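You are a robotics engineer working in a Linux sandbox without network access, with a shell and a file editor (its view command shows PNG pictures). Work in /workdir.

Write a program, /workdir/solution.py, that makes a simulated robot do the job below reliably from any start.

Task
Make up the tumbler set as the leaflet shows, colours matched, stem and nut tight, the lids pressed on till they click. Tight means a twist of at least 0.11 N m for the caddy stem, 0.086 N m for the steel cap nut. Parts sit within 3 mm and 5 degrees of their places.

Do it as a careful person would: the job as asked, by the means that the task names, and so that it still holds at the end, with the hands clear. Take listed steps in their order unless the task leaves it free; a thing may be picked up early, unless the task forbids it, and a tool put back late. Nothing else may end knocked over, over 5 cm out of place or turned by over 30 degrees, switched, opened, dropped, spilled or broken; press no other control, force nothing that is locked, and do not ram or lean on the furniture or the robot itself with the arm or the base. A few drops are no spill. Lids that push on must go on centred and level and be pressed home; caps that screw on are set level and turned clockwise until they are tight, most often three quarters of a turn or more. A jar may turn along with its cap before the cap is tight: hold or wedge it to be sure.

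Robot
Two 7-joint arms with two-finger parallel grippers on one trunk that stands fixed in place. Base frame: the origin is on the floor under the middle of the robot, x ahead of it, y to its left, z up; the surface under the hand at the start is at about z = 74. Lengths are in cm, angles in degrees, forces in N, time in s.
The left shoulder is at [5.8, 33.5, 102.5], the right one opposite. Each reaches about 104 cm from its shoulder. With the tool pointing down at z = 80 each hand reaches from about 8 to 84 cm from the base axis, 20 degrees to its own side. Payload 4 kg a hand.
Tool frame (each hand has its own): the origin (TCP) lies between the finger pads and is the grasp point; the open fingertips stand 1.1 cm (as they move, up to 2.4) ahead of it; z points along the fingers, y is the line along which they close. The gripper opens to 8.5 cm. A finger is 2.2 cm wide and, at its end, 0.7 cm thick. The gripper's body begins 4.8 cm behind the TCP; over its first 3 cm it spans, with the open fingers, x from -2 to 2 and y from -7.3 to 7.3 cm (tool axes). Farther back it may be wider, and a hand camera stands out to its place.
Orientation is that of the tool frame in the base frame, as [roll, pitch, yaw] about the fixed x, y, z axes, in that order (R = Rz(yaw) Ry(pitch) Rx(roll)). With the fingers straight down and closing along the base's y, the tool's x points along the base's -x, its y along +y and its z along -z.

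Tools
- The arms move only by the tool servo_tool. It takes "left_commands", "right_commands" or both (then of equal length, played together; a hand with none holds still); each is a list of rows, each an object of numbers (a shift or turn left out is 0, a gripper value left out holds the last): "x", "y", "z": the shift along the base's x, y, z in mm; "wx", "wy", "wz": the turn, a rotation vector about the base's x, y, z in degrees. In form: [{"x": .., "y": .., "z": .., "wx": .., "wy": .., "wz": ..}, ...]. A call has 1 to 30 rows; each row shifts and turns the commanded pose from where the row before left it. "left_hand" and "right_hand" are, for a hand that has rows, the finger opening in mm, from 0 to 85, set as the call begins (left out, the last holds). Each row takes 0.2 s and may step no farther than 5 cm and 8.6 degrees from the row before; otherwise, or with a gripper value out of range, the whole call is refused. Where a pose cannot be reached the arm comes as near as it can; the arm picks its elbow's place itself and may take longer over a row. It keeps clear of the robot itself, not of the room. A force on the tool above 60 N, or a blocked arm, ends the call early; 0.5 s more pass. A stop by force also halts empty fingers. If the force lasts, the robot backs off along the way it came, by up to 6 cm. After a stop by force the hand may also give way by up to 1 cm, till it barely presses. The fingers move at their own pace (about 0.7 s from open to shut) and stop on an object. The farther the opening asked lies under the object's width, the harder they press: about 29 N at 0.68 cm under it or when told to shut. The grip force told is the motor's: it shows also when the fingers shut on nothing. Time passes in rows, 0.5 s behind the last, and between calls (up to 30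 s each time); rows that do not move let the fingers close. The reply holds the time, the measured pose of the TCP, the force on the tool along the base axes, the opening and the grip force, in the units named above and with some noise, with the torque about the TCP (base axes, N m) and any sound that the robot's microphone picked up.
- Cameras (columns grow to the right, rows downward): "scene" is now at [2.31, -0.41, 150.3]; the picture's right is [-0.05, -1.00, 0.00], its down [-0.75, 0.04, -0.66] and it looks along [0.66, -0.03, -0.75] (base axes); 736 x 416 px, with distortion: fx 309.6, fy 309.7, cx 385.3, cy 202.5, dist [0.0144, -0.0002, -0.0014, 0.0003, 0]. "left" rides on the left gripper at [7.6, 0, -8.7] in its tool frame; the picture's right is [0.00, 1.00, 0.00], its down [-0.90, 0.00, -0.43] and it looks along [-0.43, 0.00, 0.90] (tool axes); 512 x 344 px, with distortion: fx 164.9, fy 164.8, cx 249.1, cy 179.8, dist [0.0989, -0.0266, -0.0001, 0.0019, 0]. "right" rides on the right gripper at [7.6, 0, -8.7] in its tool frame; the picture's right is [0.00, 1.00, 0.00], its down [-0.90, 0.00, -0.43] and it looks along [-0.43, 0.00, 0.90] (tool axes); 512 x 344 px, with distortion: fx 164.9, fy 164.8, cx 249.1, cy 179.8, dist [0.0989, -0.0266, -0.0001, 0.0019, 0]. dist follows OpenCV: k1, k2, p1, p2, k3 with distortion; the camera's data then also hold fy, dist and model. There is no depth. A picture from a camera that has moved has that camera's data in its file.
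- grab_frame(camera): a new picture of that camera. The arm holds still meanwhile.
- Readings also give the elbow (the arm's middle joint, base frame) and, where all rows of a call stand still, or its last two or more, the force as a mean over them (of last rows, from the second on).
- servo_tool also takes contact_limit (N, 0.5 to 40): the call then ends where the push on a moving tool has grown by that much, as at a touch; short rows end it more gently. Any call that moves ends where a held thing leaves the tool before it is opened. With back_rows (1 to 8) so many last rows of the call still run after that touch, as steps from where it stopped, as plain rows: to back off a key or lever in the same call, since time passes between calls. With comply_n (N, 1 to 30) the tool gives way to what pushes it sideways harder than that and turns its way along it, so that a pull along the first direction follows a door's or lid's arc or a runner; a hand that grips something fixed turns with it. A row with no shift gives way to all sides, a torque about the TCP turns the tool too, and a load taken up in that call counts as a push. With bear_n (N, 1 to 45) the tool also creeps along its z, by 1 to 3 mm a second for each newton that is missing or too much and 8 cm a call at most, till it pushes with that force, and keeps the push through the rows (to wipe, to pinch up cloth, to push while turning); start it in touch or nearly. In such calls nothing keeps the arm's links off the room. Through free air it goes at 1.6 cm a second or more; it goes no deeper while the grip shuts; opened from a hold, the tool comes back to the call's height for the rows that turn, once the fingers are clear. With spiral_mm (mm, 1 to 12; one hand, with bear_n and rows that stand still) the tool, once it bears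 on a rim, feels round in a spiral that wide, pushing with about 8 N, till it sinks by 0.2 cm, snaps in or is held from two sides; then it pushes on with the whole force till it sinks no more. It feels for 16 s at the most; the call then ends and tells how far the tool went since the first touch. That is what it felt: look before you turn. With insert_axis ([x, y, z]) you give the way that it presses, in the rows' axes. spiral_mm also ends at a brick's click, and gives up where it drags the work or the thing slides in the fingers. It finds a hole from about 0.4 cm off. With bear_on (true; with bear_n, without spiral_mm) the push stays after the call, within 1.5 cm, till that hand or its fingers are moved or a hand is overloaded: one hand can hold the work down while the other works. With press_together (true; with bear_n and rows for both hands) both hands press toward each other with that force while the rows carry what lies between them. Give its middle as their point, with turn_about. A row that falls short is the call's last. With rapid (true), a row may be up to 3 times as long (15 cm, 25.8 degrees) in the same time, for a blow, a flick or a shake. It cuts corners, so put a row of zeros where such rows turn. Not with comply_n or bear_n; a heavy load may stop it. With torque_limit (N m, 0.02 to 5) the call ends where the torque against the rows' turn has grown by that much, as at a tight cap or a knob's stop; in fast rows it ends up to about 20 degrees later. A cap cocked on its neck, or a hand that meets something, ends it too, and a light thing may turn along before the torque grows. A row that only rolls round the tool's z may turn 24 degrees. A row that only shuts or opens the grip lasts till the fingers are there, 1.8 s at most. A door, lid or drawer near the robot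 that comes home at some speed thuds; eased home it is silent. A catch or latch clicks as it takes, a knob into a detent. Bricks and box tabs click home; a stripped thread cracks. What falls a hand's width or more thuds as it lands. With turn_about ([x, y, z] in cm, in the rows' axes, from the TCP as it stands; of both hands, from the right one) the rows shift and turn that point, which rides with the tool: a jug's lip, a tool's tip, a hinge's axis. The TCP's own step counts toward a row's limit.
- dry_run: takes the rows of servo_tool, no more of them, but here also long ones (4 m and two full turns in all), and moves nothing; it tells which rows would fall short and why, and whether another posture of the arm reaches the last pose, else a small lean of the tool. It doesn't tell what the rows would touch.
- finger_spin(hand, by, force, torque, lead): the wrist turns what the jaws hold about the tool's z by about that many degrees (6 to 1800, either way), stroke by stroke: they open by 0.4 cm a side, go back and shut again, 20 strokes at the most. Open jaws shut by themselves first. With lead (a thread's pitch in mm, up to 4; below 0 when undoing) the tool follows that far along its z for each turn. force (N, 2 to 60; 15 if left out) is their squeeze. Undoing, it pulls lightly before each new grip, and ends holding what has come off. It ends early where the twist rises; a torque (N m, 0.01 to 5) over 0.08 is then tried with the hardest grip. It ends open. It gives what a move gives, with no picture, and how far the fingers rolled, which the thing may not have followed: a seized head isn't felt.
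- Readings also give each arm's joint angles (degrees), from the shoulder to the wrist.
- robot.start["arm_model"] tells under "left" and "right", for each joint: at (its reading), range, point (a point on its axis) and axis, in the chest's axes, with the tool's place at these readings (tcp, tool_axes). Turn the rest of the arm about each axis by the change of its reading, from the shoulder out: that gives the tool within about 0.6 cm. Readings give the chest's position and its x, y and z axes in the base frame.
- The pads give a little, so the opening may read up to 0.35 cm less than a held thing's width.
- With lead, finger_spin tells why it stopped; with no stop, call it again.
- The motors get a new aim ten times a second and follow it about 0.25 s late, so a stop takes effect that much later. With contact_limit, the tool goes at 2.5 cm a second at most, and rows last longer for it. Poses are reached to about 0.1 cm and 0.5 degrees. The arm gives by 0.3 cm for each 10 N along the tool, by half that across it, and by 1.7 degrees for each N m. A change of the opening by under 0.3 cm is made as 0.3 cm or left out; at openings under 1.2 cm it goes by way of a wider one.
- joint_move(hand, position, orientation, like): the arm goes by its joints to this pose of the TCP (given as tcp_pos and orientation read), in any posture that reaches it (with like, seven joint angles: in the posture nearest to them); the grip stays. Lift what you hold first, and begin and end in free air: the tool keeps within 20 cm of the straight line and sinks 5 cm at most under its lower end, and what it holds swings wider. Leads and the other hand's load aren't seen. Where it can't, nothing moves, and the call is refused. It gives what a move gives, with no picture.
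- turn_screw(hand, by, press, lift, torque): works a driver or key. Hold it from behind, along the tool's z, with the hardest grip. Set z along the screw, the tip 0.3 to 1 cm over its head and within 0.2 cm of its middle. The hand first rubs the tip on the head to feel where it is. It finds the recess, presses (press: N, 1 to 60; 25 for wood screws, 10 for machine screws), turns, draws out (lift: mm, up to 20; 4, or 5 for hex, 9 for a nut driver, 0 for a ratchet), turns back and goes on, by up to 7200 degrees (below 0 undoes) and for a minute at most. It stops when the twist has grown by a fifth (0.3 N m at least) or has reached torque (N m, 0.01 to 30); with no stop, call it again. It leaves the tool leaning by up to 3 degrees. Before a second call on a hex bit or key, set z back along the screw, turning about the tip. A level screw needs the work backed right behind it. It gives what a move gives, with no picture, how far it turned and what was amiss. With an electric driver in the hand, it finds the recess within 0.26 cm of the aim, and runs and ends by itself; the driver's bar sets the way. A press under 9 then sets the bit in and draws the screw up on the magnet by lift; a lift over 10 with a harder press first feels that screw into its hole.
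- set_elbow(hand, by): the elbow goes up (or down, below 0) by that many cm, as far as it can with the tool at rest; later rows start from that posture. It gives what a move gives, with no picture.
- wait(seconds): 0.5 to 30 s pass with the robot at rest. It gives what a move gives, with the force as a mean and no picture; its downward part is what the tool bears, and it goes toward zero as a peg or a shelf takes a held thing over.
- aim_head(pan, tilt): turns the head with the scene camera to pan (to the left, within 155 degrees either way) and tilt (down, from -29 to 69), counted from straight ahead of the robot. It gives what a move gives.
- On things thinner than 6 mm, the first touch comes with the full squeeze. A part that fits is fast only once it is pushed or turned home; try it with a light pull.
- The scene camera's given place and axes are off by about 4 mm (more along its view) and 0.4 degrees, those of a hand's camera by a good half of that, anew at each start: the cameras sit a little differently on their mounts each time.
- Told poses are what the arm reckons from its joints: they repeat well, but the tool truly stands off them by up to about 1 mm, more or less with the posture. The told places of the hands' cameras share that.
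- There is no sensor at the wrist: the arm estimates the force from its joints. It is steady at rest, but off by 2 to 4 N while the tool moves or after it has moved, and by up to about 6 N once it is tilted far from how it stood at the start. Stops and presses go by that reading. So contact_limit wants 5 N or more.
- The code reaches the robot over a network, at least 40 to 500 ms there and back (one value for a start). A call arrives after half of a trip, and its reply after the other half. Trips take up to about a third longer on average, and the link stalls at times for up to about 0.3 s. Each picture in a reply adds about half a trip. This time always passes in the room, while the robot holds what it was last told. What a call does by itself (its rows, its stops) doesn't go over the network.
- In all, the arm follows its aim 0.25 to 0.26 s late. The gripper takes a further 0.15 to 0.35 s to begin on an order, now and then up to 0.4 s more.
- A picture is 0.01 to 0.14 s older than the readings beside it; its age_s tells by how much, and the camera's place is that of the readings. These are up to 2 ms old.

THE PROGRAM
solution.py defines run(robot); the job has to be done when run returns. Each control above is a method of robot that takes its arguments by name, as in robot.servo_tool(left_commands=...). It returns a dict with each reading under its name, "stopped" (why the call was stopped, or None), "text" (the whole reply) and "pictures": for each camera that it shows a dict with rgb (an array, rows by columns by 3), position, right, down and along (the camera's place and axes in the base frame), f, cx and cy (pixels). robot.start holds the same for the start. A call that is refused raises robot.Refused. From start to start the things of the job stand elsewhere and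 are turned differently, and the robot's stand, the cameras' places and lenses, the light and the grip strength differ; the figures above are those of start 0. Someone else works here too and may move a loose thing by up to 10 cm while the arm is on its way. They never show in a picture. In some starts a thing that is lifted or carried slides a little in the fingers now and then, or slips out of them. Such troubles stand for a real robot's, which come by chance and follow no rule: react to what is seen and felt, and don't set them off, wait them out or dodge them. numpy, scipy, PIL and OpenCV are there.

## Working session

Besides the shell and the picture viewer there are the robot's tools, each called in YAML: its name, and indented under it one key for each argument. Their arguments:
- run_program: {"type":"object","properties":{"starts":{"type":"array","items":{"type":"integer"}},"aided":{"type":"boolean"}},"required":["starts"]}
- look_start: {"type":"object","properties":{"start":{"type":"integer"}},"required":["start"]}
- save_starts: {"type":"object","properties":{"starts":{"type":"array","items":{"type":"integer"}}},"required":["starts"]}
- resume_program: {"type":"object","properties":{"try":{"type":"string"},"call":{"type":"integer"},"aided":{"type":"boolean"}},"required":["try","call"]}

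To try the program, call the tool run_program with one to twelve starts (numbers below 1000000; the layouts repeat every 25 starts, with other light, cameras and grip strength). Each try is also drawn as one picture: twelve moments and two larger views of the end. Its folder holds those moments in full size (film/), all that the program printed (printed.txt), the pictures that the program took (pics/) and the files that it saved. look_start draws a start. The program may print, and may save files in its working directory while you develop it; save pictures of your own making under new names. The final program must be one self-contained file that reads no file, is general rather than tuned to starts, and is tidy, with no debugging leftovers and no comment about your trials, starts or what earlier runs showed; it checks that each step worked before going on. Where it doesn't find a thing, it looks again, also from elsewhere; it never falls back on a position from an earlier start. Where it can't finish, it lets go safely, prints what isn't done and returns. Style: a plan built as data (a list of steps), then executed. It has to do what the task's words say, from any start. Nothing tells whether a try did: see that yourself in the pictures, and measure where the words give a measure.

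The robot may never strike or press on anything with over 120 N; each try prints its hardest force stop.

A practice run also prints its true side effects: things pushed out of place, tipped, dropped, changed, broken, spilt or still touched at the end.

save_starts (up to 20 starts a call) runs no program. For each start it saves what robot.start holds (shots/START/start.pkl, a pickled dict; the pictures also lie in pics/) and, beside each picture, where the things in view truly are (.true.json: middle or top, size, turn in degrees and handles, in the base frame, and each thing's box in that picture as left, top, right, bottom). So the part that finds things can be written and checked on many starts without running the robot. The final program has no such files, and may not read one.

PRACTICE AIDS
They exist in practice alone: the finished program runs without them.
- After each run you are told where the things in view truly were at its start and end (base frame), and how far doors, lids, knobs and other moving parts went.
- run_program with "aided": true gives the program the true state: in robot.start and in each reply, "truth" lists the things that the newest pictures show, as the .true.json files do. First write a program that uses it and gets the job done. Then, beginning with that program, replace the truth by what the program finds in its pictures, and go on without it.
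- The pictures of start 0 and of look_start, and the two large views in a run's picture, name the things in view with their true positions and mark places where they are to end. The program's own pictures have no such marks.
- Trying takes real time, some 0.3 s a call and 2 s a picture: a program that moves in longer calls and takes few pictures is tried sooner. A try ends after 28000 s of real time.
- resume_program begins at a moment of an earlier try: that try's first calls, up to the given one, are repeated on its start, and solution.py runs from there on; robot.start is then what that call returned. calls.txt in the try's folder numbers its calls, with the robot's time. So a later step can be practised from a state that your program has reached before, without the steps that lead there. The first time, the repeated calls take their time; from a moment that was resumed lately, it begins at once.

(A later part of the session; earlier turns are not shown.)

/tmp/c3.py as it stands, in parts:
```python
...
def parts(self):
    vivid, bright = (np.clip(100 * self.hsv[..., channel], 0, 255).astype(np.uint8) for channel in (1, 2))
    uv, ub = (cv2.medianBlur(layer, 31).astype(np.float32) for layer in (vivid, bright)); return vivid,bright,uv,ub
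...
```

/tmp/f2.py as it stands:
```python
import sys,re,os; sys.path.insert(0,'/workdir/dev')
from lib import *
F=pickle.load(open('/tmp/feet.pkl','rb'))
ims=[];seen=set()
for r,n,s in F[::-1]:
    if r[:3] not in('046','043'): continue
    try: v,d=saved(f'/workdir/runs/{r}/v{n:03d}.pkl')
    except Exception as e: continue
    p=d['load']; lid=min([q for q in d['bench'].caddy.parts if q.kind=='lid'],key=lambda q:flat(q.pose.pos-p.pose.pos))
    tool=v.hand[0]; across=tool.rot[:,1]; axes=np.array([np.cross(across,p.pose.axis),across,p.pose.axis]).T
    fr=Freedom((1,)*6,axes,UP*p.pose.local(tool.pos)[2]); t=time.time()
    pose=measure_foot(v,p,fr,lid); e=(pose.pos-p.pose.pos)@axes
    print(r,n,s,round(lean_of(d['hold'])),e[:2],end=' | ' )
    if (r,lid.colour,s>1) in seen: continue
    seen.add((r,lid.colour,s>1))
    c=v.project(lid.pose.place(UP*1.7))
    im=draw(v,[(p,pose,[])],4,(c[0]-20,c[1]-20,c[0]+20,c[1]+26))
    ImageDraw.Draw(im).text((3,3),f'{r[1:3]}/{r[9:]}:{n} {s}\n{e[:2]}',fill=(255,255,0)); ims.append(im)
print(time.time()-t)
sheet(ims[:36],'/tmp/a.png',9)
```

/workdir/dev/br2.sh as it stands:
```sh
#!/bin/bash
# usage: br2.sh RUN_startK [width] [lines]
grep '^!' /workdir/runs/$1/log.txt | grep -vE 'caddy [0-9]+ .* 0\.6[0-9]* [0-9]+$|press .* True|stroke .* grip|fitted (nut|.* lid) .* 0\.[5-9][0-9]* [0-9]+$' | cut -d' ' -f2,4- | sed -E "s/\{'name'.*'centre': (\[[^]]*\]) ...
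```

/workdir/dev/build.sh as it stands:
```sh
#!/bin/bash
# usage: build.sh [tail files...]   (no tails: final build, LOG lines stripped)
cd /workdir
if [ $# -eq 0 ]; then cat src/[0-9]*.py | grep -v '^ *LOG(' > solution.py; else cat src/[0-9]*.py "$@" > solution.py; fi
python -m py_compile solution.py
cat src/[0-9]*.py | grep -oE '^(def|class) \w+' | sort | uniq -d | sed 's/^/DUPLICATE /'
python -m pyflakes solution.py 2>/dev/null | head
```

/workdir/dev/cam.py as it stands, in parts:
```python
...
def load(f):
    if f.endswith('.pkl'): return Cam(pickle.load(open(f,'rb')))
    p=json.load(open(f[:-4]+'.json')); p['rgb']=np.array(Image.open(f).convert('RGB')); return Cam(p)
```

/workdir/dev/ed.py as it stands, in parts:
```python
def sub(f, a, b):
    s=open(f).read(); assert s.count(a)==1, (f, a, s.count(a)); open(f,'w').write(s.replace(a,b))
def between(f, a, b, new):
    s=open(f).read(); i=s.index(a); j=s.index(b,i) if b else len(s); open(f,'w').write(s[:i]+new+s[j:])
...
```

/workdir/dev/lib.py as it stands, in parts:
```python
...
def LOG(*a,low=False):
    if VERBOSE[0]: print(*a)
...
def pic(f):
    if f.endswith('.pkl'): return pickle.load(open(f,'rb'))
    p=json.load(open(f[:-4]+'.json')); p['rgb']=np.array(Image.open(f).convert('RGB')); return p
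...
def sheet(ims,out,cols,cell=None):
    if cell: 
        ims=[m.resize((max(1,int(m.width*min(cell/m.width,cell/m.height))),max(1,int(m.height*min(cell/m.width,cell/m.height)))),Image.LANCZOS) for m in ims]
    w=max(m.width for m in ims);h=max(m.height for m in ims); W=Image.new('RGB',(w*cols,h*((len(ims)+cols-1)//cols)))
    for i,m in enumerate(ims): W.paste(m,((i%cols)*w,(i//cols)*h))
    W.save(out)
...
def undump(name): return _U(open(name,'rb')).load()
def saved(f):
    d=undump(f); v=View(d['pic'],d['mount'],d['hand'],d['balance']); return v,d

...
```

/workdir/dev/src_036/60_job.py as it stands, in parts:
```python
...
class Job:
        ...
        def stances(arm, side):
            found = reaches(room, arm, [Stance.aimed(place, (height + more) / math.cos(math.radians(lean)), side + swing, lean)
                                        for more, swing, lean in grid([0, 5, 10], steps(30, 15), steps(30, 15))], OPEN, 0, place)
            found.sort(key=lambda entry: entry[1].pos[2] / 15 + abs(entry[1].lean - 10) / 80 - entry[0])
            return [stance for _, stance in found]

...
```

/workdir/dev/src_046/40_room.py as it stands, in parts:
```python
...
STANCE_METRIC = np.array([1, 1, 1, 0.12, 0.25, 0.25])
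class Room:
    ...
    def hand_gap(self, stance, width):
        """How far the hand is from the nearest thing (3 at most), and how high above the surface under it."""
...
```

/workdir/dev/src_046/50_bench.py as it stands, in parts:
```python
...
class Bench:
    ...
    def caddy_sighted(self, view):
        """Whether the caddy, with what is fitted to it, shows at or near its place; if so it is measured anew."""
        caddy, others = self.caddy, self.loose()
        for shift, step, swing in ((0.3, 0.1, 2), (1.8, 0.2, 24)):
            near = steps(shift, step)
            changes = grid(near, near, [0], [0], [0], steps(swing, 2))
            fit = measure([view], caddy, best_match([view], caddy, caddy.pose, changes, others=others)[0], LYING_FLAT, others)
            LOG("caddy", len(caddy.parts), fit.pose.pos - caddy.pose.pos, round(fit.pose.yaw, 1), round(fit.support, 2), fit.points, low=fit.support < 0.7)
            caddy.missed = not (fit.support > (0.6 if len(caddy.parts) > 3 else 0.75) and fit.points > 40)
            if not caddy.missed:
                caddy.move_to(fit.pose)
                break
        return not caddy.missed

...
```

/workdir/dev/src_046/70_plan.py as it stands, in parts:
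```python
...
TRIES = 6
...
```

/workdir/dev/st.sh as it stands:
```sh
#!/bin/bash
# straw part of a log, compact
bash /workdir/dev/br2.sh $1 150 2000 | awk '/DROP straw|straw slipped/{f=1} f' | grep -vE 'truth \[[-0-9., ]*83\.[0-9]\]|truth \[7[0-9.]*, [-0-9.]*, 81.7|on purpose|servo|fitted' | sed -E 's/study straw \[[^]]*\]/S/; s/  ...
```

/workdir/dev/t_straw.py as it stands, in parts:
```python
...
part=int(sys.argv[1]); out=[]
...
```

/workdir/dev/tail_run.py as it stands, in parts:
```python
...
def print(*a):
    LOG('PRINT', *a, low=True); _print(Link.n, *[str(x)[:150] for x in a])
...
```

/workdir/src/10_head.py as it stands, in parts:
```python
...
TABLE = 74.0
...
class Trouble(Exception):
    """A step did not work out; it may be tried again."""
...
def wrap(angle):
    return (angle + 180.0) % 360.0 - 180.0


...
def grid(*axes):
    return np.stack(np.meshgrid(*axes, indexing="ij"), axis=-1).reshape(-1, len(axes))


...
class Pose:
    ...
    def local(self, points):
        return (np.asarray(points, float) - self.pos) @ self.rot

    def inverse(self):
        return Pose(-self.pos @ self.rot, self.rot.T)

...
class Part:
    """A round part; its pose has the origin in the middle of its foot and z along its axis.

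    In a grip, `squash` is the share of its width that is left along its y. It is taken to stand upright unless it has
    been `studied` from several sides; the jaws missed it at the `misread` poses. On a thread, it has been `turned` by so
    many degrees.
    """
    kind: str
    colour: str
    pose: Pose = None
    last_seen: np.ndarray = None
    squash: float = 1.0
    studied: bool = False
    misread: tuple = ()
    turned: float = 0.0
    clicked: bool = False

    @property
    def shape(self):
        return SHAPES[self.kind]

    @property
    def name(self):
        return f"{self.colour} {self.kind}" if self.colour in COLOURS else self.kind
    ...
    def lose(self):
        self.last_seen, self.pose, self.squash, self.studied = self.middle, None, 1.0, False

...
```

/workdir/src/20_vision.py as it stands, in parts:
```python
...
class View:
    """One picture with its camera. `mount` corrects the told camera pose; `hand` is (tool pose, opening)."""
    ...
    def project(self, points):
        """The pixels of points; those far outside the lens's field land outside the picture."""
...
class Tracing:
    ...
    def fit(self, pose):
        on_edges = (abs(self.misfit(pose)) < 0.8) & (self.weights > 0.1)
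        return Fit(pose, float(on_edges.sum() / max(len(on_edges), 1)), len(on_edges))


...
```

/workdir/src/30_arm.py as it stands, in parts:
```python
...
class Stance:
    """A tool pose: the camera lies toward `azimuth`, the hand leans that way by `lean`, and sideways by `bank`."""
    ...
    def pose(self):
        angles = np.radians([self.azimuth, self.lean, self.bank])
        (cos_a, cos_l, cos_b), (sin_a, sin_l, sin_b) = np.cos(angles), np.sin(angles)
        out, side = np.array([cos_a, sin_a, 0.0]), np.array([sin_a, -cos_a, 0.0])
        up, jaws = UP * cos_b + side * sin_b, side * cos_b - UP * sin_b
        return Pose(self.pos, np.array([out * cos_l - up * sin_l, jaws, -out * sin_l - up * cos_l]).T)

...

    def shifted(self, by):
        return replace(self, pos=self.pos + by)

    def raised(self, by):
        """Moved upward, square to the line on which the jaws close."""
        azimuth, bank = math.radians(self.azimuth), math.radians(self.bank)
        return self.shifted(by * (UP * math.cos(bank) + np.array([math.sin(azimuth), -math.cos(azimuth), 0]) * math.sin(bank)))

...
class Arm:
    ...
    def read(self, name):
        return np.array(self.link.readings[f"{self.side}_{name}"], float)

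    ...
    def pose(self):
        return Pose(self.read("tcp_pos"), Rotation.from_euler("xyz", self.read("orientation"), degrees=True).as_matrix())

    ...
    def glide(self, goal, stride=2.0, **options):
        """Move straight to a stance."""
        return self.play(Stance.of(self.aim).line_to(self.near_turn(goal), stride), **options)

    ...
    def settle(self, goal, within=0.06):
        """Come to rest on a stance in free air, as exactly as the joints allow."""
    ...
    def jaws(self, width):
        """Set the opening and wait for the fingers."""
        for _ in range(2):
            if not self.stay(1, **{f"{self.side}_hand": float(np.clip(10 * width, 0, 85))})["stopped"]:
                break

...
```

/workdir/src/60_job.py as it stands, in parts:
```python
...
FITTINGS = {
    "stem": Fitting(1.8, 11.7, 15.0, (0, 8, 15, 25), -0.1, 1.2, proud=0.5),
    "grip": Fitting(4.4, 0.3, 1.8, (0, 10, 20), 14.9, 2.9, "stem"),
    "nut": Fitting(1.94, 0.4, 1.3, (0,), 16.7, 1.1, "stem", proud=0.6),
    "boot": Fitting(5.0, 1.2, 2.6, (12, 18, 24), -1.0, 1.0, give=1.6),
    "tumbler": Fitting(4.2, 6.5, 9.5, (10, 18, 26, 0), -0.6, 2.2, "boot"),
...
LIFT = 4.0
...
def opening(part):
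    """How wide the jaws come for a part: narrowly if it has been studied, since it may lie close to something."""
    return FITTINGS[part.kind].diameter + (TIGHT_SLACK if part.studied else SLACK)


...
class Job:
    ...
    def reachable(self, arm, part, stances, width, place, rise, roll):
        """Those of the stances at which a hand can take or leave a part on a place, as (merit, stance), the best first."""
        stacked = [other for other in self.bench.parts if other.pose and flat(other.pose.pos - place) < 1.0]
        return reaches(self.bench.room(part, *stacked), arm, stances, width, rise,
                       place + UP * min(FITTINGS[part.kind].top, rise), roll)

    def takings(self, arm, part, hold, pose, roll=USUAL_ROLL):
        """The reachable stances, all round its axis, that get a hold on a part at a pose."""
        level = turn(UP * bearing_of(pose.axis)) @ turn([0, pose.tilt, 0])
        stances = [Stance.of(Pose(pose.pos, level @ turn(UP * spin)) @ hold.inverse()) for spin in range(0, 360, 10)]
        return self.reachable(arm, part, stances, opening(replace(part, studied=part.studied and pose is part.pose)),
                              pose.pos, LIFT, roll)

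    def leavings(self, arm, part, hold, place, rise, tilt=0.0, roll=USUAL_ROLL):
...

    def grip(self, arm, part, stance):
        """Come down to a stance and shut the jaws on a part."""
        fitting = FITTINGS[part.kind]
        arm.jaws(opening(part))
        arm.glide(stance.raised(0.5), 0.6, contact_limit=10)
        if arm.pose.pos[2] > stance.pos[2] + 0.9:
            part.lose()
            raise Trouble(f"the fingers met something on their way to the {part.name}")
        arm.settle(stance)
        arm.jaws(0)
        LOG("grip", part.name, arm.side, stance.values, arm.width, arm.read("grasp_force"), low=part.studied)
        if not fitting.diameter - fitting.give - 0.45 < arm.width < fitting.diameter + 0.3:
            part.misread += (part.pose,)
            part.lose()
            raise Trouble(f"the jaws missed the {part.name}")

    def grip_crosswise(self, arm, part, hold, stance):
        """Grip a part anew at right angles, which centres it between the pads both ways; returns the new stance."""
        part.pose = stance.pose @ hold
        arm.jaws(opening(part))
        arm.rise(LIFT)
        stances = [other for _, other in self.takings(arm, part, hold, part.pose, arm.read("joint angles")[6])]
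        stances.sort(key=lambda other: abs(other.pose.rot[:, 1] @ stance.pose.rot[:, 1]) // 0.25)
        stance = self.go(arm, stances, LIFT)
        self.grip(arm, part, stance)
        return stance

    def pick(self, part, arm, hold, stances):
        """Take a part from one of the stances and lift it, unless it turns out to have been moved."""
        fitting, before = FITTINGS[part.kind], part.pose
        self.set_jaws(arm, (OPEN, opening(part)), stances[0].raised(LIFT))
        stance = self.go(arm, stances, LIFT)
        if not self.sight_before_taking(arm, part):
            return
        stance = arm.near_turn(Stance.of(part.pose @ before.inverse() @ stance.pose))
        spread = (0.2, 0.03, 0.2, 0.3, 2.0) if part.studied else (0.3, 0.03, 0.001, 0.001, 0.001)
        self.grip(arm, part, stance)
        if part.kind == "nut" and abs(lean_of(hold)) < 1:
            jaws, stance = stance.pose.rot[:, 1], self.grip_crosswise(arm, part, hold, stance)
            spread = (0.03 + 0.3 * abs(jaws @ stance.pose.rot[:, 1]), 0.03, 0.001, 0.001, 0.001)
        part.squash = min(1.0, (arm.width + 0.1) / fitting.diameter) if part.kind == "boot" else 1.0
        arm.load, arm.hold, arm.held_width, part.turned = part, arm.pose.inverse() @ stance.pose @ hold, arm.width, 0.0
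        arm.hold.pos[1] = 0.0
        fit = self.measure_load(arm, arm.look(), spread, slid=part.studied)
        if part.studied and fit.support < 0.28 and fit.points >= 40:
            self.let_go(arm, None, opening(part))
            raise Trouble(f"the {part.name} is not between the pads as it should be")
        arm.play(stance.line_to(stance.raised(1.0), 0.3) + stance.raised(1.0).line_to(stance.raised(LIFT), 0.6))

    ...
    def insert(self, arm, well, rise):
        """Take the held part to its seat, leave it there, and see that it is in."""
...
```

```bash
cd /workdir && cat > /tmp/p4.py <<'E'
exec(open('/workdir/dev/ed.py').read())
sub(B,'''            caddy.missed = not (fit.support > (0.6 if len(caddy.parts) > 3 else 0.75) and fit.points > 40)
''','''            caddy.missed = not (fit.support > np.interp(len(caddy.parts), [3, 4, 10], [0.75, 0.6, 0.5]) and fit.points > 40)
''')
between(J,'''    def grip(self, arm, part, stance):''','''    def grip_crosswise''','''    def grip(self, arm, part, stance):
        """Come down to a stance and shut the jaws on a part; if that fails, the part has to be looked at again."""
        fitting = FITTINGS[part.kind]
        try:
            arm.jaws(opening(part))
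            arm.glide(stance.raised(0.5), 0.6, contact_limit=10)
            if arm.pose.pos[2] > stance.pos[2] + 0.9:
                raise Trouble(f"the fingers met something on their way to the {part.name}")
            arm.settle(stance)
            arm.jaws(0)
            LOG("grip", part.name, arm.side, stance.values, arm.width, arm.read("grasp_force"), low=part.studied)
            if not fitting.diameter - fitting.give - 0.45 < arm.width < fitting.diameter + 0.3:
                part.misread += (part.pose,)
                raise Trouble(f"the jaws missed the {part.name}")
        except Trouble:
            part.fumbled += (stance,)
            part.lose()
            raise

''')
sub(J,'''        """The reachable stances, all round its axis, that get a hold on a part at a pose."""
''','''        """The reachable stances, all round its axis, that get a hold on a part at a pose; those that failed count less."""
''')
sub(J,'''        return self.reachable(arm, part, stances, opening(replace(part, studied=part.studied and pose is part.pose)),
                              pose.pos, LIFT, roll)
''','''        width = opening(replace(part, studied=part.studied and pose is part.pose))
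        found = [(merit - sum(stance.apart(other) < 2.5 for other in part.fumbled), stance)
                 for merit, stance in self.reachable(arm, part, stances, width, pose.pos, LIFT, roll)]
        return sorted(found, key=lambda entry: -entry[0])
''')
sub(A,'''    def shifted(self, by):
        return replace(self, pos=self.pos + by)
''','''    def apart(self, other):
        """How unlike another stance it is, as a length."""
        change = self.values - other.values
        return np.linalg.norm(np.r_[change[:3], wrap(change[3:])] * STANCE_METRIC)

    def shifted(self, by):
        return replace(self, pos=self.pos + by)
''')
sub(H,'''    been `studied` from several sides; the jaws missed it at the `misread` poses. On a thread, it has been `turned` by so
    many degrees.''','''    been `studied` from several sides. The jaws missed it at the `misread` poses, and did not get it from the `fumbled`
    stances. On a thread, it has been `turned` by so many degrees.''')
sub(H,'''    misread: tuple = ()
''','''    misread: tuple = ()
    fumbled: tuple = ()
''')
sub(J,'''        spread = (0.2, 0.03, 0.2, 0.3, 2.0) if part.studied''','''        if part.kind == "straw" and part.pose.tilt > 60:
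            room = self.bench.room(part)
            deeper = next(stance.raised(-more) for more in (0.25, 0.12, 0.0)
                          if not more or min(room.hand_gap(stance.raised(-more), opening(part))) > 0.15)
            stance, hold = deeper, deeper.pose.inverse() @ stance.pose @ hold
        spread = (0.2, 0.03, 0.2, 0.3, 2.0) if part.studied''')
E
python /tmp/p4.py; sed -n 1,12p src/30_arm.py; cat dev/t_straw.py; bash dev/lg.sh 046_start12 1385 1420 170 | grep -vE 'servo|route|set_e'; bash dev/lg.sh 046_start22 1320 1350 170 | grep -vE 'servo|route|set_e'
```

```text
# ----------------------------------------------------------------------------------------------
# The arms
# ----------------------------------------------------------------------------------------------

UPPER_ARM, FOREARM, WRIST_TO_TCP = 42.08, 31.43, 31.0
LONGEST_REACH = 72.6
LEAST_WRIST_BEND, WIDEST_WRIST_BEND, WIDEST_WRIST_TWIST = 18.0, 110.0, 125.0
USUAL_SWIVEL = 45.0
OPEN = 8.5


import sys; sys.path.insert(0,'/workdir/dev')
from lib import *
rows=pickle.load(open('/tmp/straw_rows.pkl','rb')); seen={}; todo=[]
for i,r in enumerate(rows):
    near=[t for t in r['truth'] if flat(r['place']-t['centre'])<11 and t['centre'][2]>70]
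    key=(r['run'],tuple(tuple(t['centre']) for t in near) or tuple((r['place']//8).tolist()))
    seen[key]=seen.get(key,0)+1; q=rows[i-1]
    if q['run']==r['run'] and flat(q['mid']-r['place'])<0.05: r['ns']=q['ns'][-3:]+r['ns']
    if seen[key]<=(2 if near else 1): todo.append((r,near))
part=int(sys.argv[1]); out=[]
for r,near in todo[part::2]:
    vs=[saved(f"runs/{r['run']}/v{n:03d}.pkl") for n in r['ns']]; b=vs[-1][1]['bench']; vs=[v for v,_ in vs]; t=time.time()
    p=Part('straw','steel'); f=b.measure_fallen(vs,p,r['place'],Pose(r['place'])); p.pose=f.pose
    out.append(dict(run=r['run'],ns=r['ns'],near=len(near),sup=f.support,pose=f.pose,mid=p.middle,adm=b.room().admits(p,vs),e=min([np.linalg.norm(p.middle-t_['centre']) for t_ in r['truth']] or [99]),t=time.time()-t))
dump(out,f'/tmp/straw_out{part}.pkl')
 1388 2701 grip straw right [ 74.83 -28.33 88.25 151.12 20.38 0.07] 1.13 29.8
 1389 2701 load straw 0.75 56 [ 0.07 -0.04 -0. ] 0.44
! 1392 2712 DROP straw [56.35 -4.94 95.49] 11/15
! 1393 2713 PRINT put the near right straw in: the straw slipped out (on purpose)
 1407 2740 straw [50.38 9.03 74.52] [ 0.8 -0.6 0.02] 0.11 128 0.06 0.13 False
 1407 2740 straw [50.25 4.53 82.85] [-0.33 0.7 -0.63] 0.4 308 0.06 0.34 False
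 1407 2740 straw [50.84 8.15 79.46] [-0.73 0.48 -0.48] 0.25 236 0.07 0.27 False
 1407 2740 straw [52.91 5.94 81.05] [-0.78 0.42 -0.47] 0.24 188 0.15 0.27 True
 1407 2740 straw [50.35 8.22 75.55] [-0.76 0.58 -0.28] 0.1 126 0.13 0.27 False
 1407 2740 straw [56.58 -5.21 82.26] [0.02 0.01 1. ] 0.44 190 0.04 0.05 False
! 1407 2740 study straw [56.35 -4.94 75.25] [52.91 5.94 81.05] [-0.78 0.42 -0.47] 0.09 188 3
! 1407 2740 truth [62.4, 4.0, 83.2] 0
! 1407 2740 truth [82.3, -3.0, 74.5] 89
! 1407 2740 truth [57.6, -3.6, 83.1] 13
! 1407 2740 truth [75.1, -33.6, 81.7] 0
 1419 2771 straw [64.3 4.41 80.42] [ 0.18 0.59 -0.79] 0.34 140 0.09 0.19 False
 1419 2771 straw [65.06 3.92 80.64] [ 0.22 0.62 -0.76] 0.27 206 0.0 0.13 True
 1419 2771 straw [64.67 5.52 78.98] [ 0.15 0.57 -0.81] 0.31 120 0.11 0.19 False
 1419 2771 straw [60.78 8.24 79.27] [ 0.47 -0.58 0.67] 0.23 13 0.0 0.23 True
 1419 2771 straw [63.38 2.64 82.57] [ 0.17 0.59 -0.79] 0.41 145 0.01 0.11 True
 1419 2771 straw [81.2 -2.9 82.87] [-0.03 0. 1. ] 0.37 398 0.0 0.27 False
! 1419 2771 study straw [80.8 -3.2 75.25] [63.38 2.64 82.57] [ 0.17 0.59 -0.79] 0.09 145 3
! 1419 2771 truth [62.4, 4.0, 83.2] 0
! 1419 2771 truth [82.3, -3.0, 74.5] 89
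! 1419 2771 truth [57.6, -3.6, 83.1] 13
! 1419 2771 truth [75.1, -33.6, 81.7] 0
 1320 2610 grip straw right [ 74.37 -40.88 88.25 112.53 20.35 0.06] 1.15 25.0
 1321 2610 load straw 0.79 56 [-0.03 -0.05 0. ] 0.38
! 1324 2624 DROP straw [ 53.51 -12.63 97.73] 15/20
! 1325 2626 PRINT put the near left straw in: the straw slipped out (on purpose)
 1340 2656 straw [67.34 -7.03 79.24] [-0.59 -0.27 0.76] 0.01 115 0.1 0.24 True
 1340 2656 straw [64.9 -8.87 82.26] [ 0.88 0.39 -0.26] 0.4 151 0.0 0.25 True
 1340 2656 straw [69.62 -6.35 79.69] [-0.72 -0.29 0.63] 0.11 201 0.2 0.28 False
 1340 2656 straw [63.94 -8.92 83.64] [-0.76 -0.39 0.53] 0.32 147 0.07 0.29 True
 1340 2656 straw [64.67 -8.23 81.69] [-0.6 -0.36 0.72] 0.28 121 0.22 0.2 True
 1340 2656 straw [ 53.63 -12.63 82.53] [-0.01 -0.05 1. ] 0.44 248 0.0 0.03 False
! 1340 2656 study straw [ 53.51 -12.63 75.25] [64.67 -8.23 81.69] [-0.6 -0.36 0.72] 0.16 121 3
! 1340 2656 truth [62.5, -8.1, 83.2] 0
! 1340 2656 truth [62.2, -17.2, 83.2] 0
! 1340 2656 truth [53.4, -16.8, 83.2] 0
! 1340 2656 truth [54.8, -13.0, 83.1] 14
```

```bash
cd /workdir && ls runs/046_start12/v1{39,40}*.pkl runs/046_start22/v13{2,3,4}*.pkl | tr '\n' ' '; cat > /tmp/g2.py <<'E'
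import sys,re,os; sys.path.insert(0,'/workdir/dev')
from lib import *
ims=[]
for r,lo,hi in (('046_start12',1393,1407),('046_start22',1325,1340)):
    fs=[f for n in range(lo,hi+1) if os.path.exists(f:=f'/workdir/runs/{r}/v{n}.pkl')]
    for f in fs[-3:]:
        v,d=saved(f); im=Image.fromarray(v.image.astype(np.uint8)); ImageDraw.Draw(im).text((3,3),f[-22:]+str(v.eye),fill=(255,255,0)); ims.append(im)
sheet(ims,'/tmp/a.png',3)
E
python /tmp/g2.py
```

```text
runs/046_start12/v1396.pkl runs/046_start12/v1400.pkl runs/046_start12/v1403.pkl runs/046_start12/v1407.pkl runs/046_start22/v1321.pkl runs/046_start22/v1329.pkl runs/046_start22/v1333.pkl runs/046_start22/v1336.pkl runs/046_start22/v1340.pkl runs/046_start22/v1346.pkl runs/046_start22/v1349.pkl 
```

View /tmp/a.png

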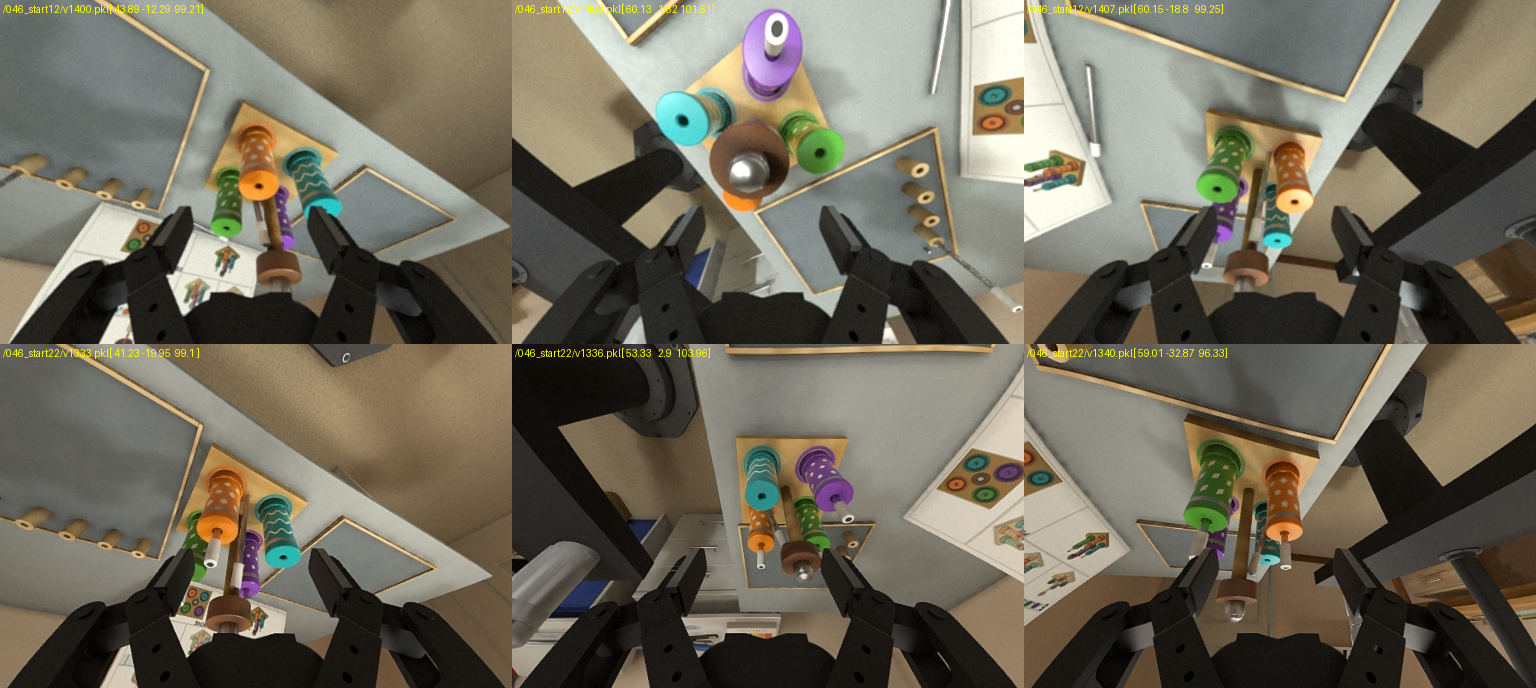

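```bash
cd /workdir && cat dev/t_slips.py | head -30; python dev/t_slips.py 2>&1 | tail -40 | cut -c1-170; cat dev/e_slip2.py; cat /tmp/t4.py
```

```text
import glob,re,collections
L=collections.Counter(); S=collections.Counter(); ev=[]
for f in sorted(glob.glob('/workdir/runs/0[3-9]*_start*/log.txt')):
    k=0; last=None
    for l in open(f):
        m=re.match(r'[! ] (\d+) (\d+) grip (\w+ )?(\w+) (left|right) ',l)
        if m: L[m[4]]+=1; k+=1; last=(int(m[1]),int(m[2]))
        m=re.match(r'! (\d+) (\d+) PRINT .*the (\w+ )?(\w+) slipped out of',l)
        if m and last: S[m[4]]+=1; ev.append((f.split('/')[3],m[4],k,int(m[1])-last[0],int(m[2])-last[1],int(m[2])))
L['nut']//=2
for k in L: print(k,L[k],S[k])
for e in ev: print(e)
stem 99 4
grip 65 0
nut 95 2
boot 218 5
tumbler 251 8
lid 174 2
straw 236 5
('035_start3', 'boot', 5, 3, 6, 801)
('035_start3', 'tumbler', 11, 3, 5, 1137)
('035_start6', 'tumbler', 12, 3, 4, 1090)
('035_start8', 'tumbler', 8, 3, 6, 859)
('036_start1', 'boot', 5, 3, 10, 374)
('036_start1', 'boot', 10, 3, 6, 715)
('037_start11', 'stem', 1, 3, 8, 118)
('037_start13', 'tumbler', 8, 3, 5, 840)
('037_start3', 'tumbler', 12, 2, 3, 1171)
('037_start4', 'tumbler', 10, 3, 5, 1091)
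('037_start9', 'nut', 3, 3, 13, 412)
('039_start22', 'lid', 13, 2, 3, 1414)
('039_start22', 'lid', 14, 3, 12, 1477)
('040_start22', 'stem', 3, 3, 5, 254)
('040_start22', 'stem', 5, 2, 3, 431)
('043_start11', 'straw', 24, 3, 7, 1717)
('044_start1', 'nut', 4, 2, 2, 420)
('044_start1', 'boot', 13, 3, 5, 1175)
('044_start1', 'straw', 34, 2, 2, 2836)
('044_start1', 'straw', 35, 2, 3, 2981)
('044_start3', 'stem', 1, 3, 8, 123)
('044_start6', 'boot', 11, 3, 6, 1072)
('044_start6', 'straw', 28, 3, 7, 3282)
('044_start7', 'straw', 26, 4, 8, 2665)
('046_start13', 'tumbler', 15, 3, 6, 1130)
('046_start8', 'tumbler', 15, 2, 2, 1333)
# dev only: lets chosen parts go once, at a random point of their real way; goes on after a failed straw
RND = [None]; VICTIMS = set(); DONE = set()
_sweep = Arm.sweep
def _dropping_sweep(arm, corners):
    part = arm.load
    if part is None or part.name not in VICTIMS or id(part) in DONE or len(corners[0].line_to(corners[-1], 2.5)) < 3: return _sweep(arm, corners)
    DONE.add(id(part))
    stances = [s for a, b in zip(corners, corners[1:]) for s in a.line_to(b, 2.5)]
    k = int(RND[0].integers(0, len(stances)))
    if k: _sweep(arm, [corners[0]] + stances[:k])
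    arm.play(stances[k:k + 2], **{arm.side + '_hand': min(85.0, 10 * FITTINGS[part.kind].diameter + 8)})
    part.pose = arm.pose @ arm.hold; arm.load = None
    LOG('DROP', part.name, part.middle, f'{k}/{len(stances)}', low=True)
    part.lose(); arm.stay(4)
    raise Trouble(f'the {part.name} slipped out (on purpose)')
Arm.sweep = _dropping_sweep
def play_steps(job, steps_):
    skipped = set()
    for step in steps_:
        kind, well = (step.arguments + (None, None))[:2] if step.action is not Job.press_lid else ('lid', step.arguments[0])
        if well in skipped or (kind, well) in skipped: continue
        if not carry_out(job, step):
            print('GAVE UP', step.aim)
            if kind not in ('nut', 'straw', 'lid', 'tumbler', 'boot') or any(a.load for a in job.arms) or job.bench.caddy.missed: return
            part = job.part_for(kind, well)
            if kind == 'straw': part.pose = Pose(job.seat(kind, well)); job.bench.caddy.parts.append(part)
            else: skipped.add(well if well is not None else (kind, well)); part.last_seen = None
    print('END')
def run(robot):
    rnd = RND[0] = np.random.default_rng(SEED + int(100 * robot.start['left_tcp_pos'][0]))
    VICTIMS.update(pick_victims(rnd)); play_steps(Job(robot), make_plan())
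SEED = 12; TRIES = 5
def pick_victims(rnd): return {'nut', 'straw', COLOURS[rnd.integers(4)] + ' tumbler'}
```

```bash
cd /workdir && cat > /tmp/d1.py <<'E'
import sys,re,os; sys.path.insert(0,'/workdir/dev')
from lib import *
import ast
rows=[]
for r in sorted(glob.glob('/workdir/runs/04[0-9]_start*')):
    if not os.path.exists(r+'/log.txt'): continue
    L=open(r+'/log.txt').read().split('\n'); seen=set()
    for i,l in enumerate(L):
        m=re.match(r'! (\d+) \d+ DROP straw \[([^]]*)\]',l)
        if not m: continue
        n=int(m[1]); at=np.array(m[2].split(),float)
        fs=[f for k in range(n+1,n+30) if os.path.exists(f:=f'{r}/v{k:03d}.pkl')]
        got=None
        for f in fs:
            try: d=undump(f)
            except Exception: break
            cad=d['bench'].caddy.pose
            for t in d['truth'] or []:
                if 'straw' in t['name'] and t.get('tilt',0)>5 and tuple(np.round(t['centre'],0)) not in seen: got=t
            if got: break
        if got: seen.add(tuple(np.round(got['centre'],0)))
        if not fs: continue
        c=np.array(got['centre']) if got else None
        loc=abs(cad.local(c)[:2]).max() if got else 0
        kind='?' if not got else 'floor' if c[2]<70 else 'leaflet' if c[0]>79 else 'CADDY' if loc<9 else 'side' if loc<11.5 else ''
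        print(r[15:].replace('_start','/'),'at',(at-[0,cad.pos[1],7.1]).round().astype(int),'->',got and (c-[0,cad.pos[1],0]).round().astype(int),got and got.get('tilt'),kind,end=' | ')
E
python /tmp/d1.py | sed 's/  */ /g'; grep -h 'route' runs/046_start22/log.txt runs/046_start12/log.txt | awk '{print}' | grep -E '9[0-9], [-0-9]+, (20|10|30), 0\]\]$' | grep -E '^ +[0-9]+ [0-9]+ route (left|right) \[\[7' | cut -c1-200 | tail -8
```

```text
44/0 at [64 3 87] -> [ 66 -13 75] 92 | 44/0 at [ 68 -10 85] -> [80 -5 74] 89 leaflet | 44/0 at [ 72 -22 80] -> [ 66 -20 75] 89 | 44/0 at [ 71 -25 82] -> [ 65 -21 75] 89 | 44/1 at [ 72 -10 82] -> [72 -8 75] 84 | 44/1 at [ 70 -11 84] -> [ 62 -12 75] 87 | 44/1 at [ 71 -20 81] -> [ 59 -38 75] 89 | 44/1 at [ 59 -10 90] -> [ 58 -20 75] 89 | 44/2 at [ 71 -10 82] -> [82 0 74] 89 leaflet | 44/2 at [62 -4 88] -> [68 0 76] 75 side | 44/2 at [54 -4 88] -> [42 -5 0] 89 floor | 44/2 at [ 57 -13 89] -> [ 66 -17 75] 89 | 44/5 at [71 -8 82] -> [68 -4 76] 79 side | 44/5 at [67 -8 86] -> [ 63 -12 74] 89 | 44/5 at [59 -8 87] -> [58 -5 77] 89 CADDY | 44/5 at [54 1 90] -> [58 8 77] 107 CADDY | 44/6 at [67 0 86] -> [67 -1 76] 75 side | 44/6 at [61 -5 88] -> [56 26 75] 89 | 44/6 at [66 -8 88] -> [70 -4 76] 79 | 44/7 at [65 4 88] -> [67 11 76] 96 | 44/7 at [ 74 -17 81] -> [ 72 -10 75] 96 | 44/7 at [61 -9 86] -> [58 -8 80] 27 CADDY | 46/12 at [66 1 87] -> [72 10 74] 89 | 46/12 at [67 -8 86] -> [82 -3 74] 89 leaflet | 46/12 at [56 -5 88] -> [58 -3 83] 13 CADDY | 46/12 at [ 63 -18 85] -> [ 71 -21 77] 71 | 46/13 at [67 7 89] -> [64 11 74] 89 side | 46/13 at [62 -4 88] -> [68 1 76] 76 side | 46/13 at [ 60 -10 86] -> [58 -6 77] 89 CADDY | 46/13 at [53 -2 92] -> [55 -2 77] 89 CADDY | 46/15 at [ 72 -11 81] -> [84 -2 74] 89 leaflet | 46/15 at [63 -4 89] -> [77 -4 74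] 89 | 46/15 at [ 62 -12 85] -> [60 -7 76] 88 CADDY | 46/15 at [ 66 -21 85] -> [ 72 -27 75] 89 | 46/16 at [67 -4 86] -> [70 5 74] 89 | 46/16 at [ 71 -19 81] -> [ 64 -15 76] 90 | 46/16 at [ 73 -25 81] -> [ 69 -21 75] 89 | 46/20 at [65 0 88] -> [61 1 77] 89 CADDY | 46/20 at [ 67 -11 86] -> [72 -6 74] 89 | 46/20 at [54 -4 88] -> None None ? | 46/20 at [ 63 -20 85] -> [ 67 -27 75] 89 | 46/22 at [68 -1 85] -> [70 4 74] 89 | 46/22 at [62 -4 88] -> [65 -8 77] 102 CADDY | 46/22 at [61 -9 86] -> [ 54 -14 75] 87 | 46/22 at [54 0 91] -> [55 0 83] 14 CADDY | 46/8 at [66 3 88] -> [66 8 76] 104 side | 46/9 at [62 4 88] -> [70 3 76] 100 | 46/9 at [62 -4 88] -> [68 -4 76] 77 side |   1379 2684 route right [[73, -16, 92, -30, -30, 0], [75, -28, 92, 151, 20, 0]]
```

```bash
cd /workdir && for s in 13 20 12 15; do echo == $s; bash dev/st.sh 046_start$s | grep -vE '^ +lower' | awk '!seen[substr($0,6)]++' | cut -c1-90 | grep -B4 -A1 -E 'neither|not to be|no free|no place' | head -24; done
```

```text
== 13
1321 DROP [53.3 -2.06 98.8 ] 15/21
1351 S [55.3 -1.42 76.62] [0.7 -0.71 0.05] 0.88 241 6
     T [55.4, -1.5, 76.6] 89
1379 S [55.2 -1.55 76.72] [0.71 -0.7 0.02] 0.77 338 6
1379  neither hand can take the
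1411 S [55.3 -1.42 76.62] [0.71 -0.71 0.04] 0.96 244 6
--
1453 S [55.3 -1.42 76.61] [0.71 -0.71 0.04] 0.93 305 6
1478 S [55.3 -1.4 76.5 ] [0.7 -0.71 0.03] 0.87 273 6
1494 S [51.5 6.47 84.1 ] [0.38 -0.01 -0.93] 0.25 164 3
1509 S [49.1 -21.62 75.58] [-0.09 0.99 0.13] 0.08 356 3
1509  the is not to be found
1537 S [55.3 -1.41 76.62] [0.71 -0.71 0.05] 0.96 249 6
== 20
937 S [51.5 -2.22 83.3 ] [-0. 0. -1.] 0.2 80 3
958 S [56.5 -2.08 83.36] [0.52 -0.4 0.76] 0.44 140 3
973 S [45.1 -11.9 73.78] [0.02 1. -0.01] -0.14 361 3
994 S [58.7 -4.32 76.72] [1. -0.05 0.02] 0.43 255 6
994  the is not to be found
1011 S [49.2 16.56 75.12] [-0.03 -1. 0.02] 0.39 330 3
--
1055 S [53.8 -13.59 82. ] [0.64 -0.47 0.6 ] 0.29 51 3
1067 S [56.3 -2.25 83.35] [0.52 -0.43 0.74] 0.37 153 3
1082 S [51.5 -17.07 74.52] [-0.98 0.17 0.02] -0.13 395 3
1104 S [60.8 -5.14 76.72] [-1. 0.03 0.02] 0.55 429 6
1104  the is not to be found
1119 S [56.1 -2.94 82.61] [0.39 0.27 0.88] 0.4 231 3
--
1300 S [65.1 -10.11 83.04] [0.21 0.66 -0.72] 0.27 504 6
1311 S [53.2 -3.96 84.72] [0.54 -0.76 0.38] 0.41 196 3
1326 S [46.4 -17.51 74.52] [0.25 -0.97 0.02] -0.07 383 3
1348 S [60.9 -5.15 76.72] [-1. 0.03 0.02] 0.55 437 6
1348  neither hand can take the
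1348 PRINT GAVE UP put the far left in
== 12
1085 S [51.3 4.81 81.26] [-0.63 0.62 -0.47] 0.15 112 3
1097 S [65.1 1.3 79.81] [0.2 0.6 -0.78] 0.07 185 3
1118 S [75.5 -19.18 82.66] [-0. 0.03 1. ] 0.06 281 3
1132 S [64.4 -3.08 85.17] [0.56 -0.5 0.66] 0.18 58 3
1132  the is not to be found
1146 S [55.4 4.44 83.3 ] [-0.6 0.38 -0.71] 0.23 116 3
== 15
970 S [73.8 -29.5 80.78] [0.15 0.5 0.85] 0.2 252 3
984 S [49.8 8.31 76.72] [0.9 -0.43 0.02] 0.01 211 3
1003 S [74.4 -19.39 83.63] [-0.08 0.06 -0.99] 0.38 350 3
1017 S [64.2 -3.51 80.19] [-0.05 -0.46 -0.89] 0.14 73 3
1017  the is not to be found
1033 S [63.5 5.94 82.63] [-0.28 -0.65 0.71] 0.12 217 3
```

```bash
cd /workdir && cat dev/plan_all.sh; cat dev/t_plan.py | head -50
```

```text
cd /workdir; export OMP_NUM_THREADS=1 OPENBLAS_NUM_THREADS=1
(timeout 560 python dev/t_plan.py 4 2 1 3 5 6 > /tmp/a.txt 2>&1 &  timeout 560 python dev/t_plan.py 7 8 9 10 11 12 > /tmp/b.txt 2>&1; wait); cat /tmp/a.txt /tmp/b.txt | cut -c1-700
import sys; sys.path.insert(0,'/workdir/dev')
from fake import *
import lib
def look(arm):
    if arm.load: arm.load.pose=arm.pose@arm.hold
Arm.look=look
class J(Job):
    def check_caddy(s,arm): pass
    def sight_before_taking(s,arm,part): s.f.gripw=FITTINGS[part.kind].diameter; return True
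    def measure_load(s,*a,**k): return Fit(None,1,100)
    def measure_fitted(s,*a): return True
    def lower(s,arm,seated): arm.glide(seated); return True
    def let_go(s,arm,foot,width=None):
        p=arm.load; s.log+=f' {p.colour[0]}{p.kind[0]}:{arm.side[0]}{arm.stance.lean:.0f}/{arm.stance.azimuth%360:.0f}'; Job.let_go(s,arm,foot)
    def put_down(s,*a): s.log+=' *'; Job.put_down(s,*a)
Bench.caddy_sighted=lambda *a:True; Bench.knocked_out=lambda *a:False
st=Fake.servo_tool
def servo(s,**k):
    if k.get('contact_limit')==5:
        for h in s.C:
            if h+'_commands' in k: k[h+'_commands']=k[h+'_commands'][:-3]
    for h in s.C:
        if k.get(h+'_hand')==0: k[h+'_hand']=10*s.gripw
    r=st(s,**k); r['text']='snap'; r.update({h+'_grasp_force':0 for h in s.C}); return r
Fake.servo_tool=servo
import copy; rt=Room.route; T=[]; ALL=[]
def route(*a):
    t=time.process_time(); r=rt(*a); T.append((round(time.process_time()-t,1),r and len(r))); ALL.append(copy.deepcopy((a,r))); return r
Room.route=route
for n in map(int,[a for a in sys.argv[1:] if a!='-v']):
    VERBOSE[0]='-v' in sys.argv; T.clear()
    t0=time.time(); f=Fake(n); f.scene=pic(f'/workdir/runs/005_start{n}/x_scene.pkl'); job=J(f); job.f=f; job.log=''; job.survey(); b=job.bench
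    b.part('nut').pose=spot(handview(f'/workdir/runs/005_start{n}/x_r0.pkl'),b.part('nut'),list(b.trays.values()),b.things())[0]
    try:
        for arm in job.arms[::-1]:
            inward = unit((arm.chain.shoulder - b.caddy.pose.pos) * [1, 1, 0])
            for height, swing, lean in CALIBRATION_VIEWS:
                job.go(arm, [Stance(b.caddy.pose.pos + back * inward + UP * height, 180 + arm.chain.outward * swing, lean) for back in (2, 5, 8, 11)])
            if arm.side=='right': job.draw_caddy_near(arm)
        for step in make_plan()[1:]:
            if step.action is Job.screw_down: continue
            try: step.action(job,*step.arguments)
            except Trouble as e:
                job.log+=f' [{step.aim}: {e}]'
                if step.action is Job.fit:
                    part=job.part_for(step.arguments[0],(step.arguments+(None,))[1]); part.pose=Pose(job.seat(part.kind,(step.arguments+(None,))[1])); b.caddy.parts.append(part)
                for a in job.arms: a.load=None
    except Trouble as e: job.log+=f' [{e}]'
    print(n,job.log,f'calls {f.calls} clock {f.clock:.0f} cpu {time.time()-t0:.0f} routes {len(T)} {sum(t for t,_ in T):.0f}s', 'failed',sum(not t[1] for t in T),flush=True); dump(ALL,f'/tmp/routes{n}.pkl'); ALL.clear()
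```

```bash
cd /workdir && cat > /tmp/d2.py <<'E'
import sys,re,os; sys.path.insert(0,'/workdir/dev')
from lib import *
out=[]; ims=[]
for r,test in (('044_start0',lambda c:c[0]>79),('044_start2',lambda c:c[0]>79),('046_start12',lambda c:c[0]>79),('046_start15',lambda c:c[0]>79)):
    best=[]
    for f in glob.glob(f'/workdir/runs/{r}/v*.pkl'):
        n=int(re.findall(r'v(\d+)',f)[-1])
        if n<850: continue
        d=undump(f)
        for t in d['truth'] or []:
            if 'straw' in t['name'] and test(t['centre']): best.append((np.linalg.norm(np.array(d['pic']['position'])-t['centre']),n,t['centre']))
    best.sort(); print(r,len(best),[(round(b[0]),b[1]) for b in best[:8]],best[0][2])
    for _,n,c in best[:1]+best[2:3]:
        v,d=saved(f'/workdir/runs/{r}/v{n:03d}.pkl'); p=v.project(np.array(c,float))
        im=Image.fromarray(v.image.astype(np.uint8)); dr=ImageDraw.Draw(im)
        for q in v.project(grid([83.5],np.arange(-25,25,1.),[74])): dr.point(tuple(q),fill=(255,0,0))
        im=im.crop((p[0]-90,p[1]-75,p[0]+90,p[1]+75)).resize((360,300),Image.BICUBIC); ImageDraw.Draw(im).text((3,3),f'{r} {n}',fill=(255,0,0)); ims.append(im)
sheet(ims,'/tmp/a.png',4)
E
python /tmp/d2.py; python - <<'E'
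import json
for s in (0,2,12,15,7):
    for t in json.load(open(f'/workdir/shots/{s}/pics/000_scene.true.json'))['things']:
        if 'leaf' in t['name']: print(s,t)
E
```

```text
044_start0 22 [(13, 1147), (17, 1140), (18, 1102), (18, 1134), (18, 1098), (23, 1130), (23, 1094), (29, 1120)] [80.4, 0.3, 74.5]
044_start2 190 [(18, 1140), (18, 1164), (18, 1386), (18, 1697), (18, 1089), (18, 1652), (18, 1061), (18, 1648)] [81.9, -5.0, 74.5]
046_start12 171 [(21, 1715), (28, 1729), (29, 1734), (29, 1723), (30, 1263), (30, 1514), (30, 1628), (30, 1351)] [82.3, -3.0, 74.5]
046_start15 162 [(15, 1323), (18, 1316), (23, 1306), (23, 1311), (23, 1466), (24, 1584), (24, 1302), (27, 1632)] [83.8, 0.7, 74.5]
```

View /tmp/a.png

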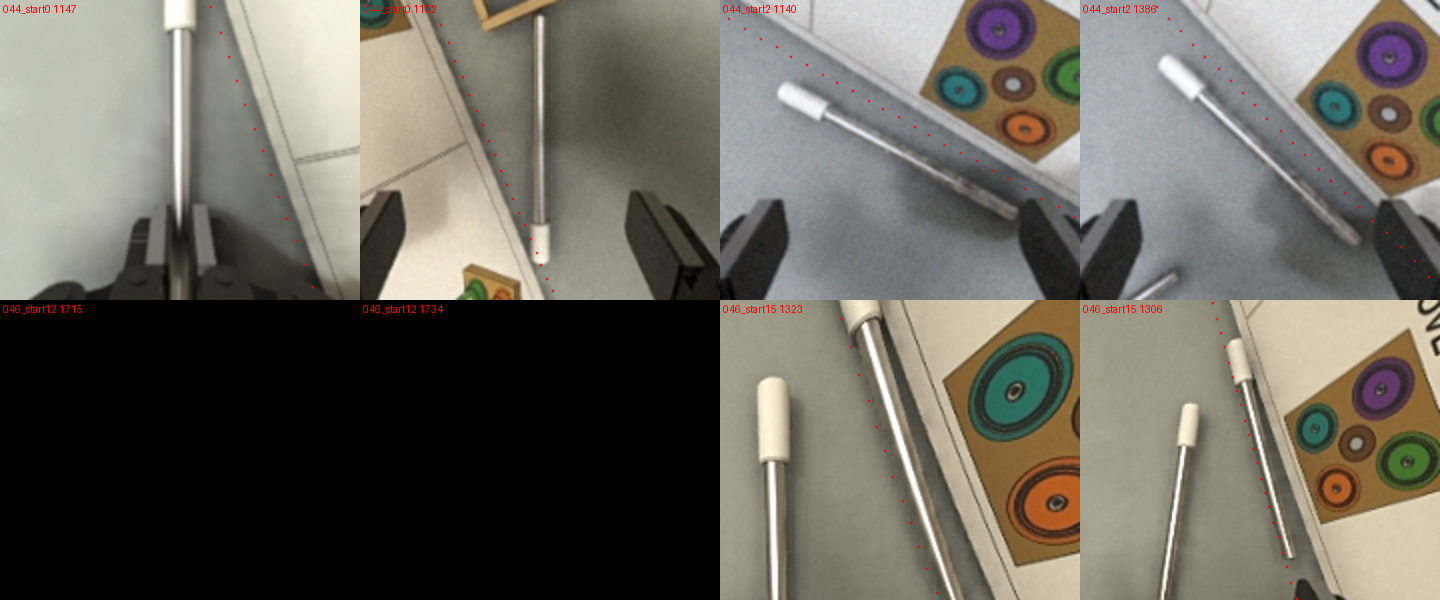

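```bash
cd /workdir && export OMP_NUM_THREADS=1 && (timeout 500 python dev/t_plan.py 1 2>&1 | cut -c1-500 & timeout 500 python dev/t_plan.py 7 2>&1 | cut -c1-500; wait); sed -i 's/fr=Freedom.*; t=time.time()/t=time.time()/; s/measure_foot(v,p,fr,lid)/measure_foot(v,p,lid)/' /tmp/f2.py && python /tmp/f2.py | tail -c 200; cat > /tmp/t5.py <<'E'
SEED = 13; TRIES = 5
def pick_victims(rnd): return {'straw'}
E
bash dev/build.sh dev/tail_run.py dev/e_slip2.py /tmp/t5.py
```

```text
7  ws:r15/220 bg:r-0/160 sn:r0/170 pb:r24/100 gb:r24/280 ob:l24/180 tb:l24/170 pt:l26/80 gt:r26/270 ot:l18/210 tt:l18/140 pl:r8/50 gl:r8/310 ol:r15/180 tl:r8/130 ss:r10/210 ss:r20/290 ss:r20/200 ss:r20/170 calls 368 clock 777 cpu 75 routes 99 50s failed 0
1  ws:r15/220 bg:r-0/190 sn:r0/90 pb:l24/60 gb:r24/280 ob:r24/230 tb:l18/130 pt:l18/50 * gt:l0/170 gt:r18/300 ot:l18/210 tt:l18/150 pl:r0/80 gl:r15/310 ol:r15/190 tl:r8/130 ss:l40/70 ss:r20/280 ss:r20/200 ss:r20/170 calls 394 clock 847 cpu 76 routes 108 47s failed 0
0 [ 0.38 -0.07] | 043_start11 990 -0.06 20 [ 0.14 -0.07] | 043_start11 970 -0.09 10 [ 0.33 -0.12] | 043_start11 947 -0.09 30 [ 0.19 -0.  ] | 043_start11 941 9.82 30 [ 0.14 -0.02] | 0.3406965732574463
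<string>:1044: RuntimeWarning: invalid value encountered in divide
```

```bash
cd /workdir && cat > /tmp/l1.py <<'E'
import sys,re,os; sys.path.insert(0,'/workdir/dev')
from lib import *
ims=[]
for s in range(25):
    st=pickle.load(open(f'/workdir/shots/{s}/start.pkl','rb')); v=View(st['pictures']['scene'])
    f=f'/workdir/runs/005_start{s}/x_scene.pkl'
    if os.path.exists(f): v=View(pic(f))
    ch=v.read(v.hsv[...,2],grid(np.arange(76,92,0.1),np.arange(-45,45,0.3),[TABLE])).reshape(160,-1)
    im=Image.fromarray(np.clip(ch[::-1,::-1]*110,0,255).astype(np.uint8)).convert('RGB'); d=ImageDraw.Draw(im); d.line([0,160-75,300,160-75],fill=(255,0,0)); d.text((2,2),str(s),fill=(255,255,0)); ims.append(im.resize((280,120)))
sheet(ims,'/tmp/a.png',5)
E
python /tmp/l1.py
```

```text
(no output)
```

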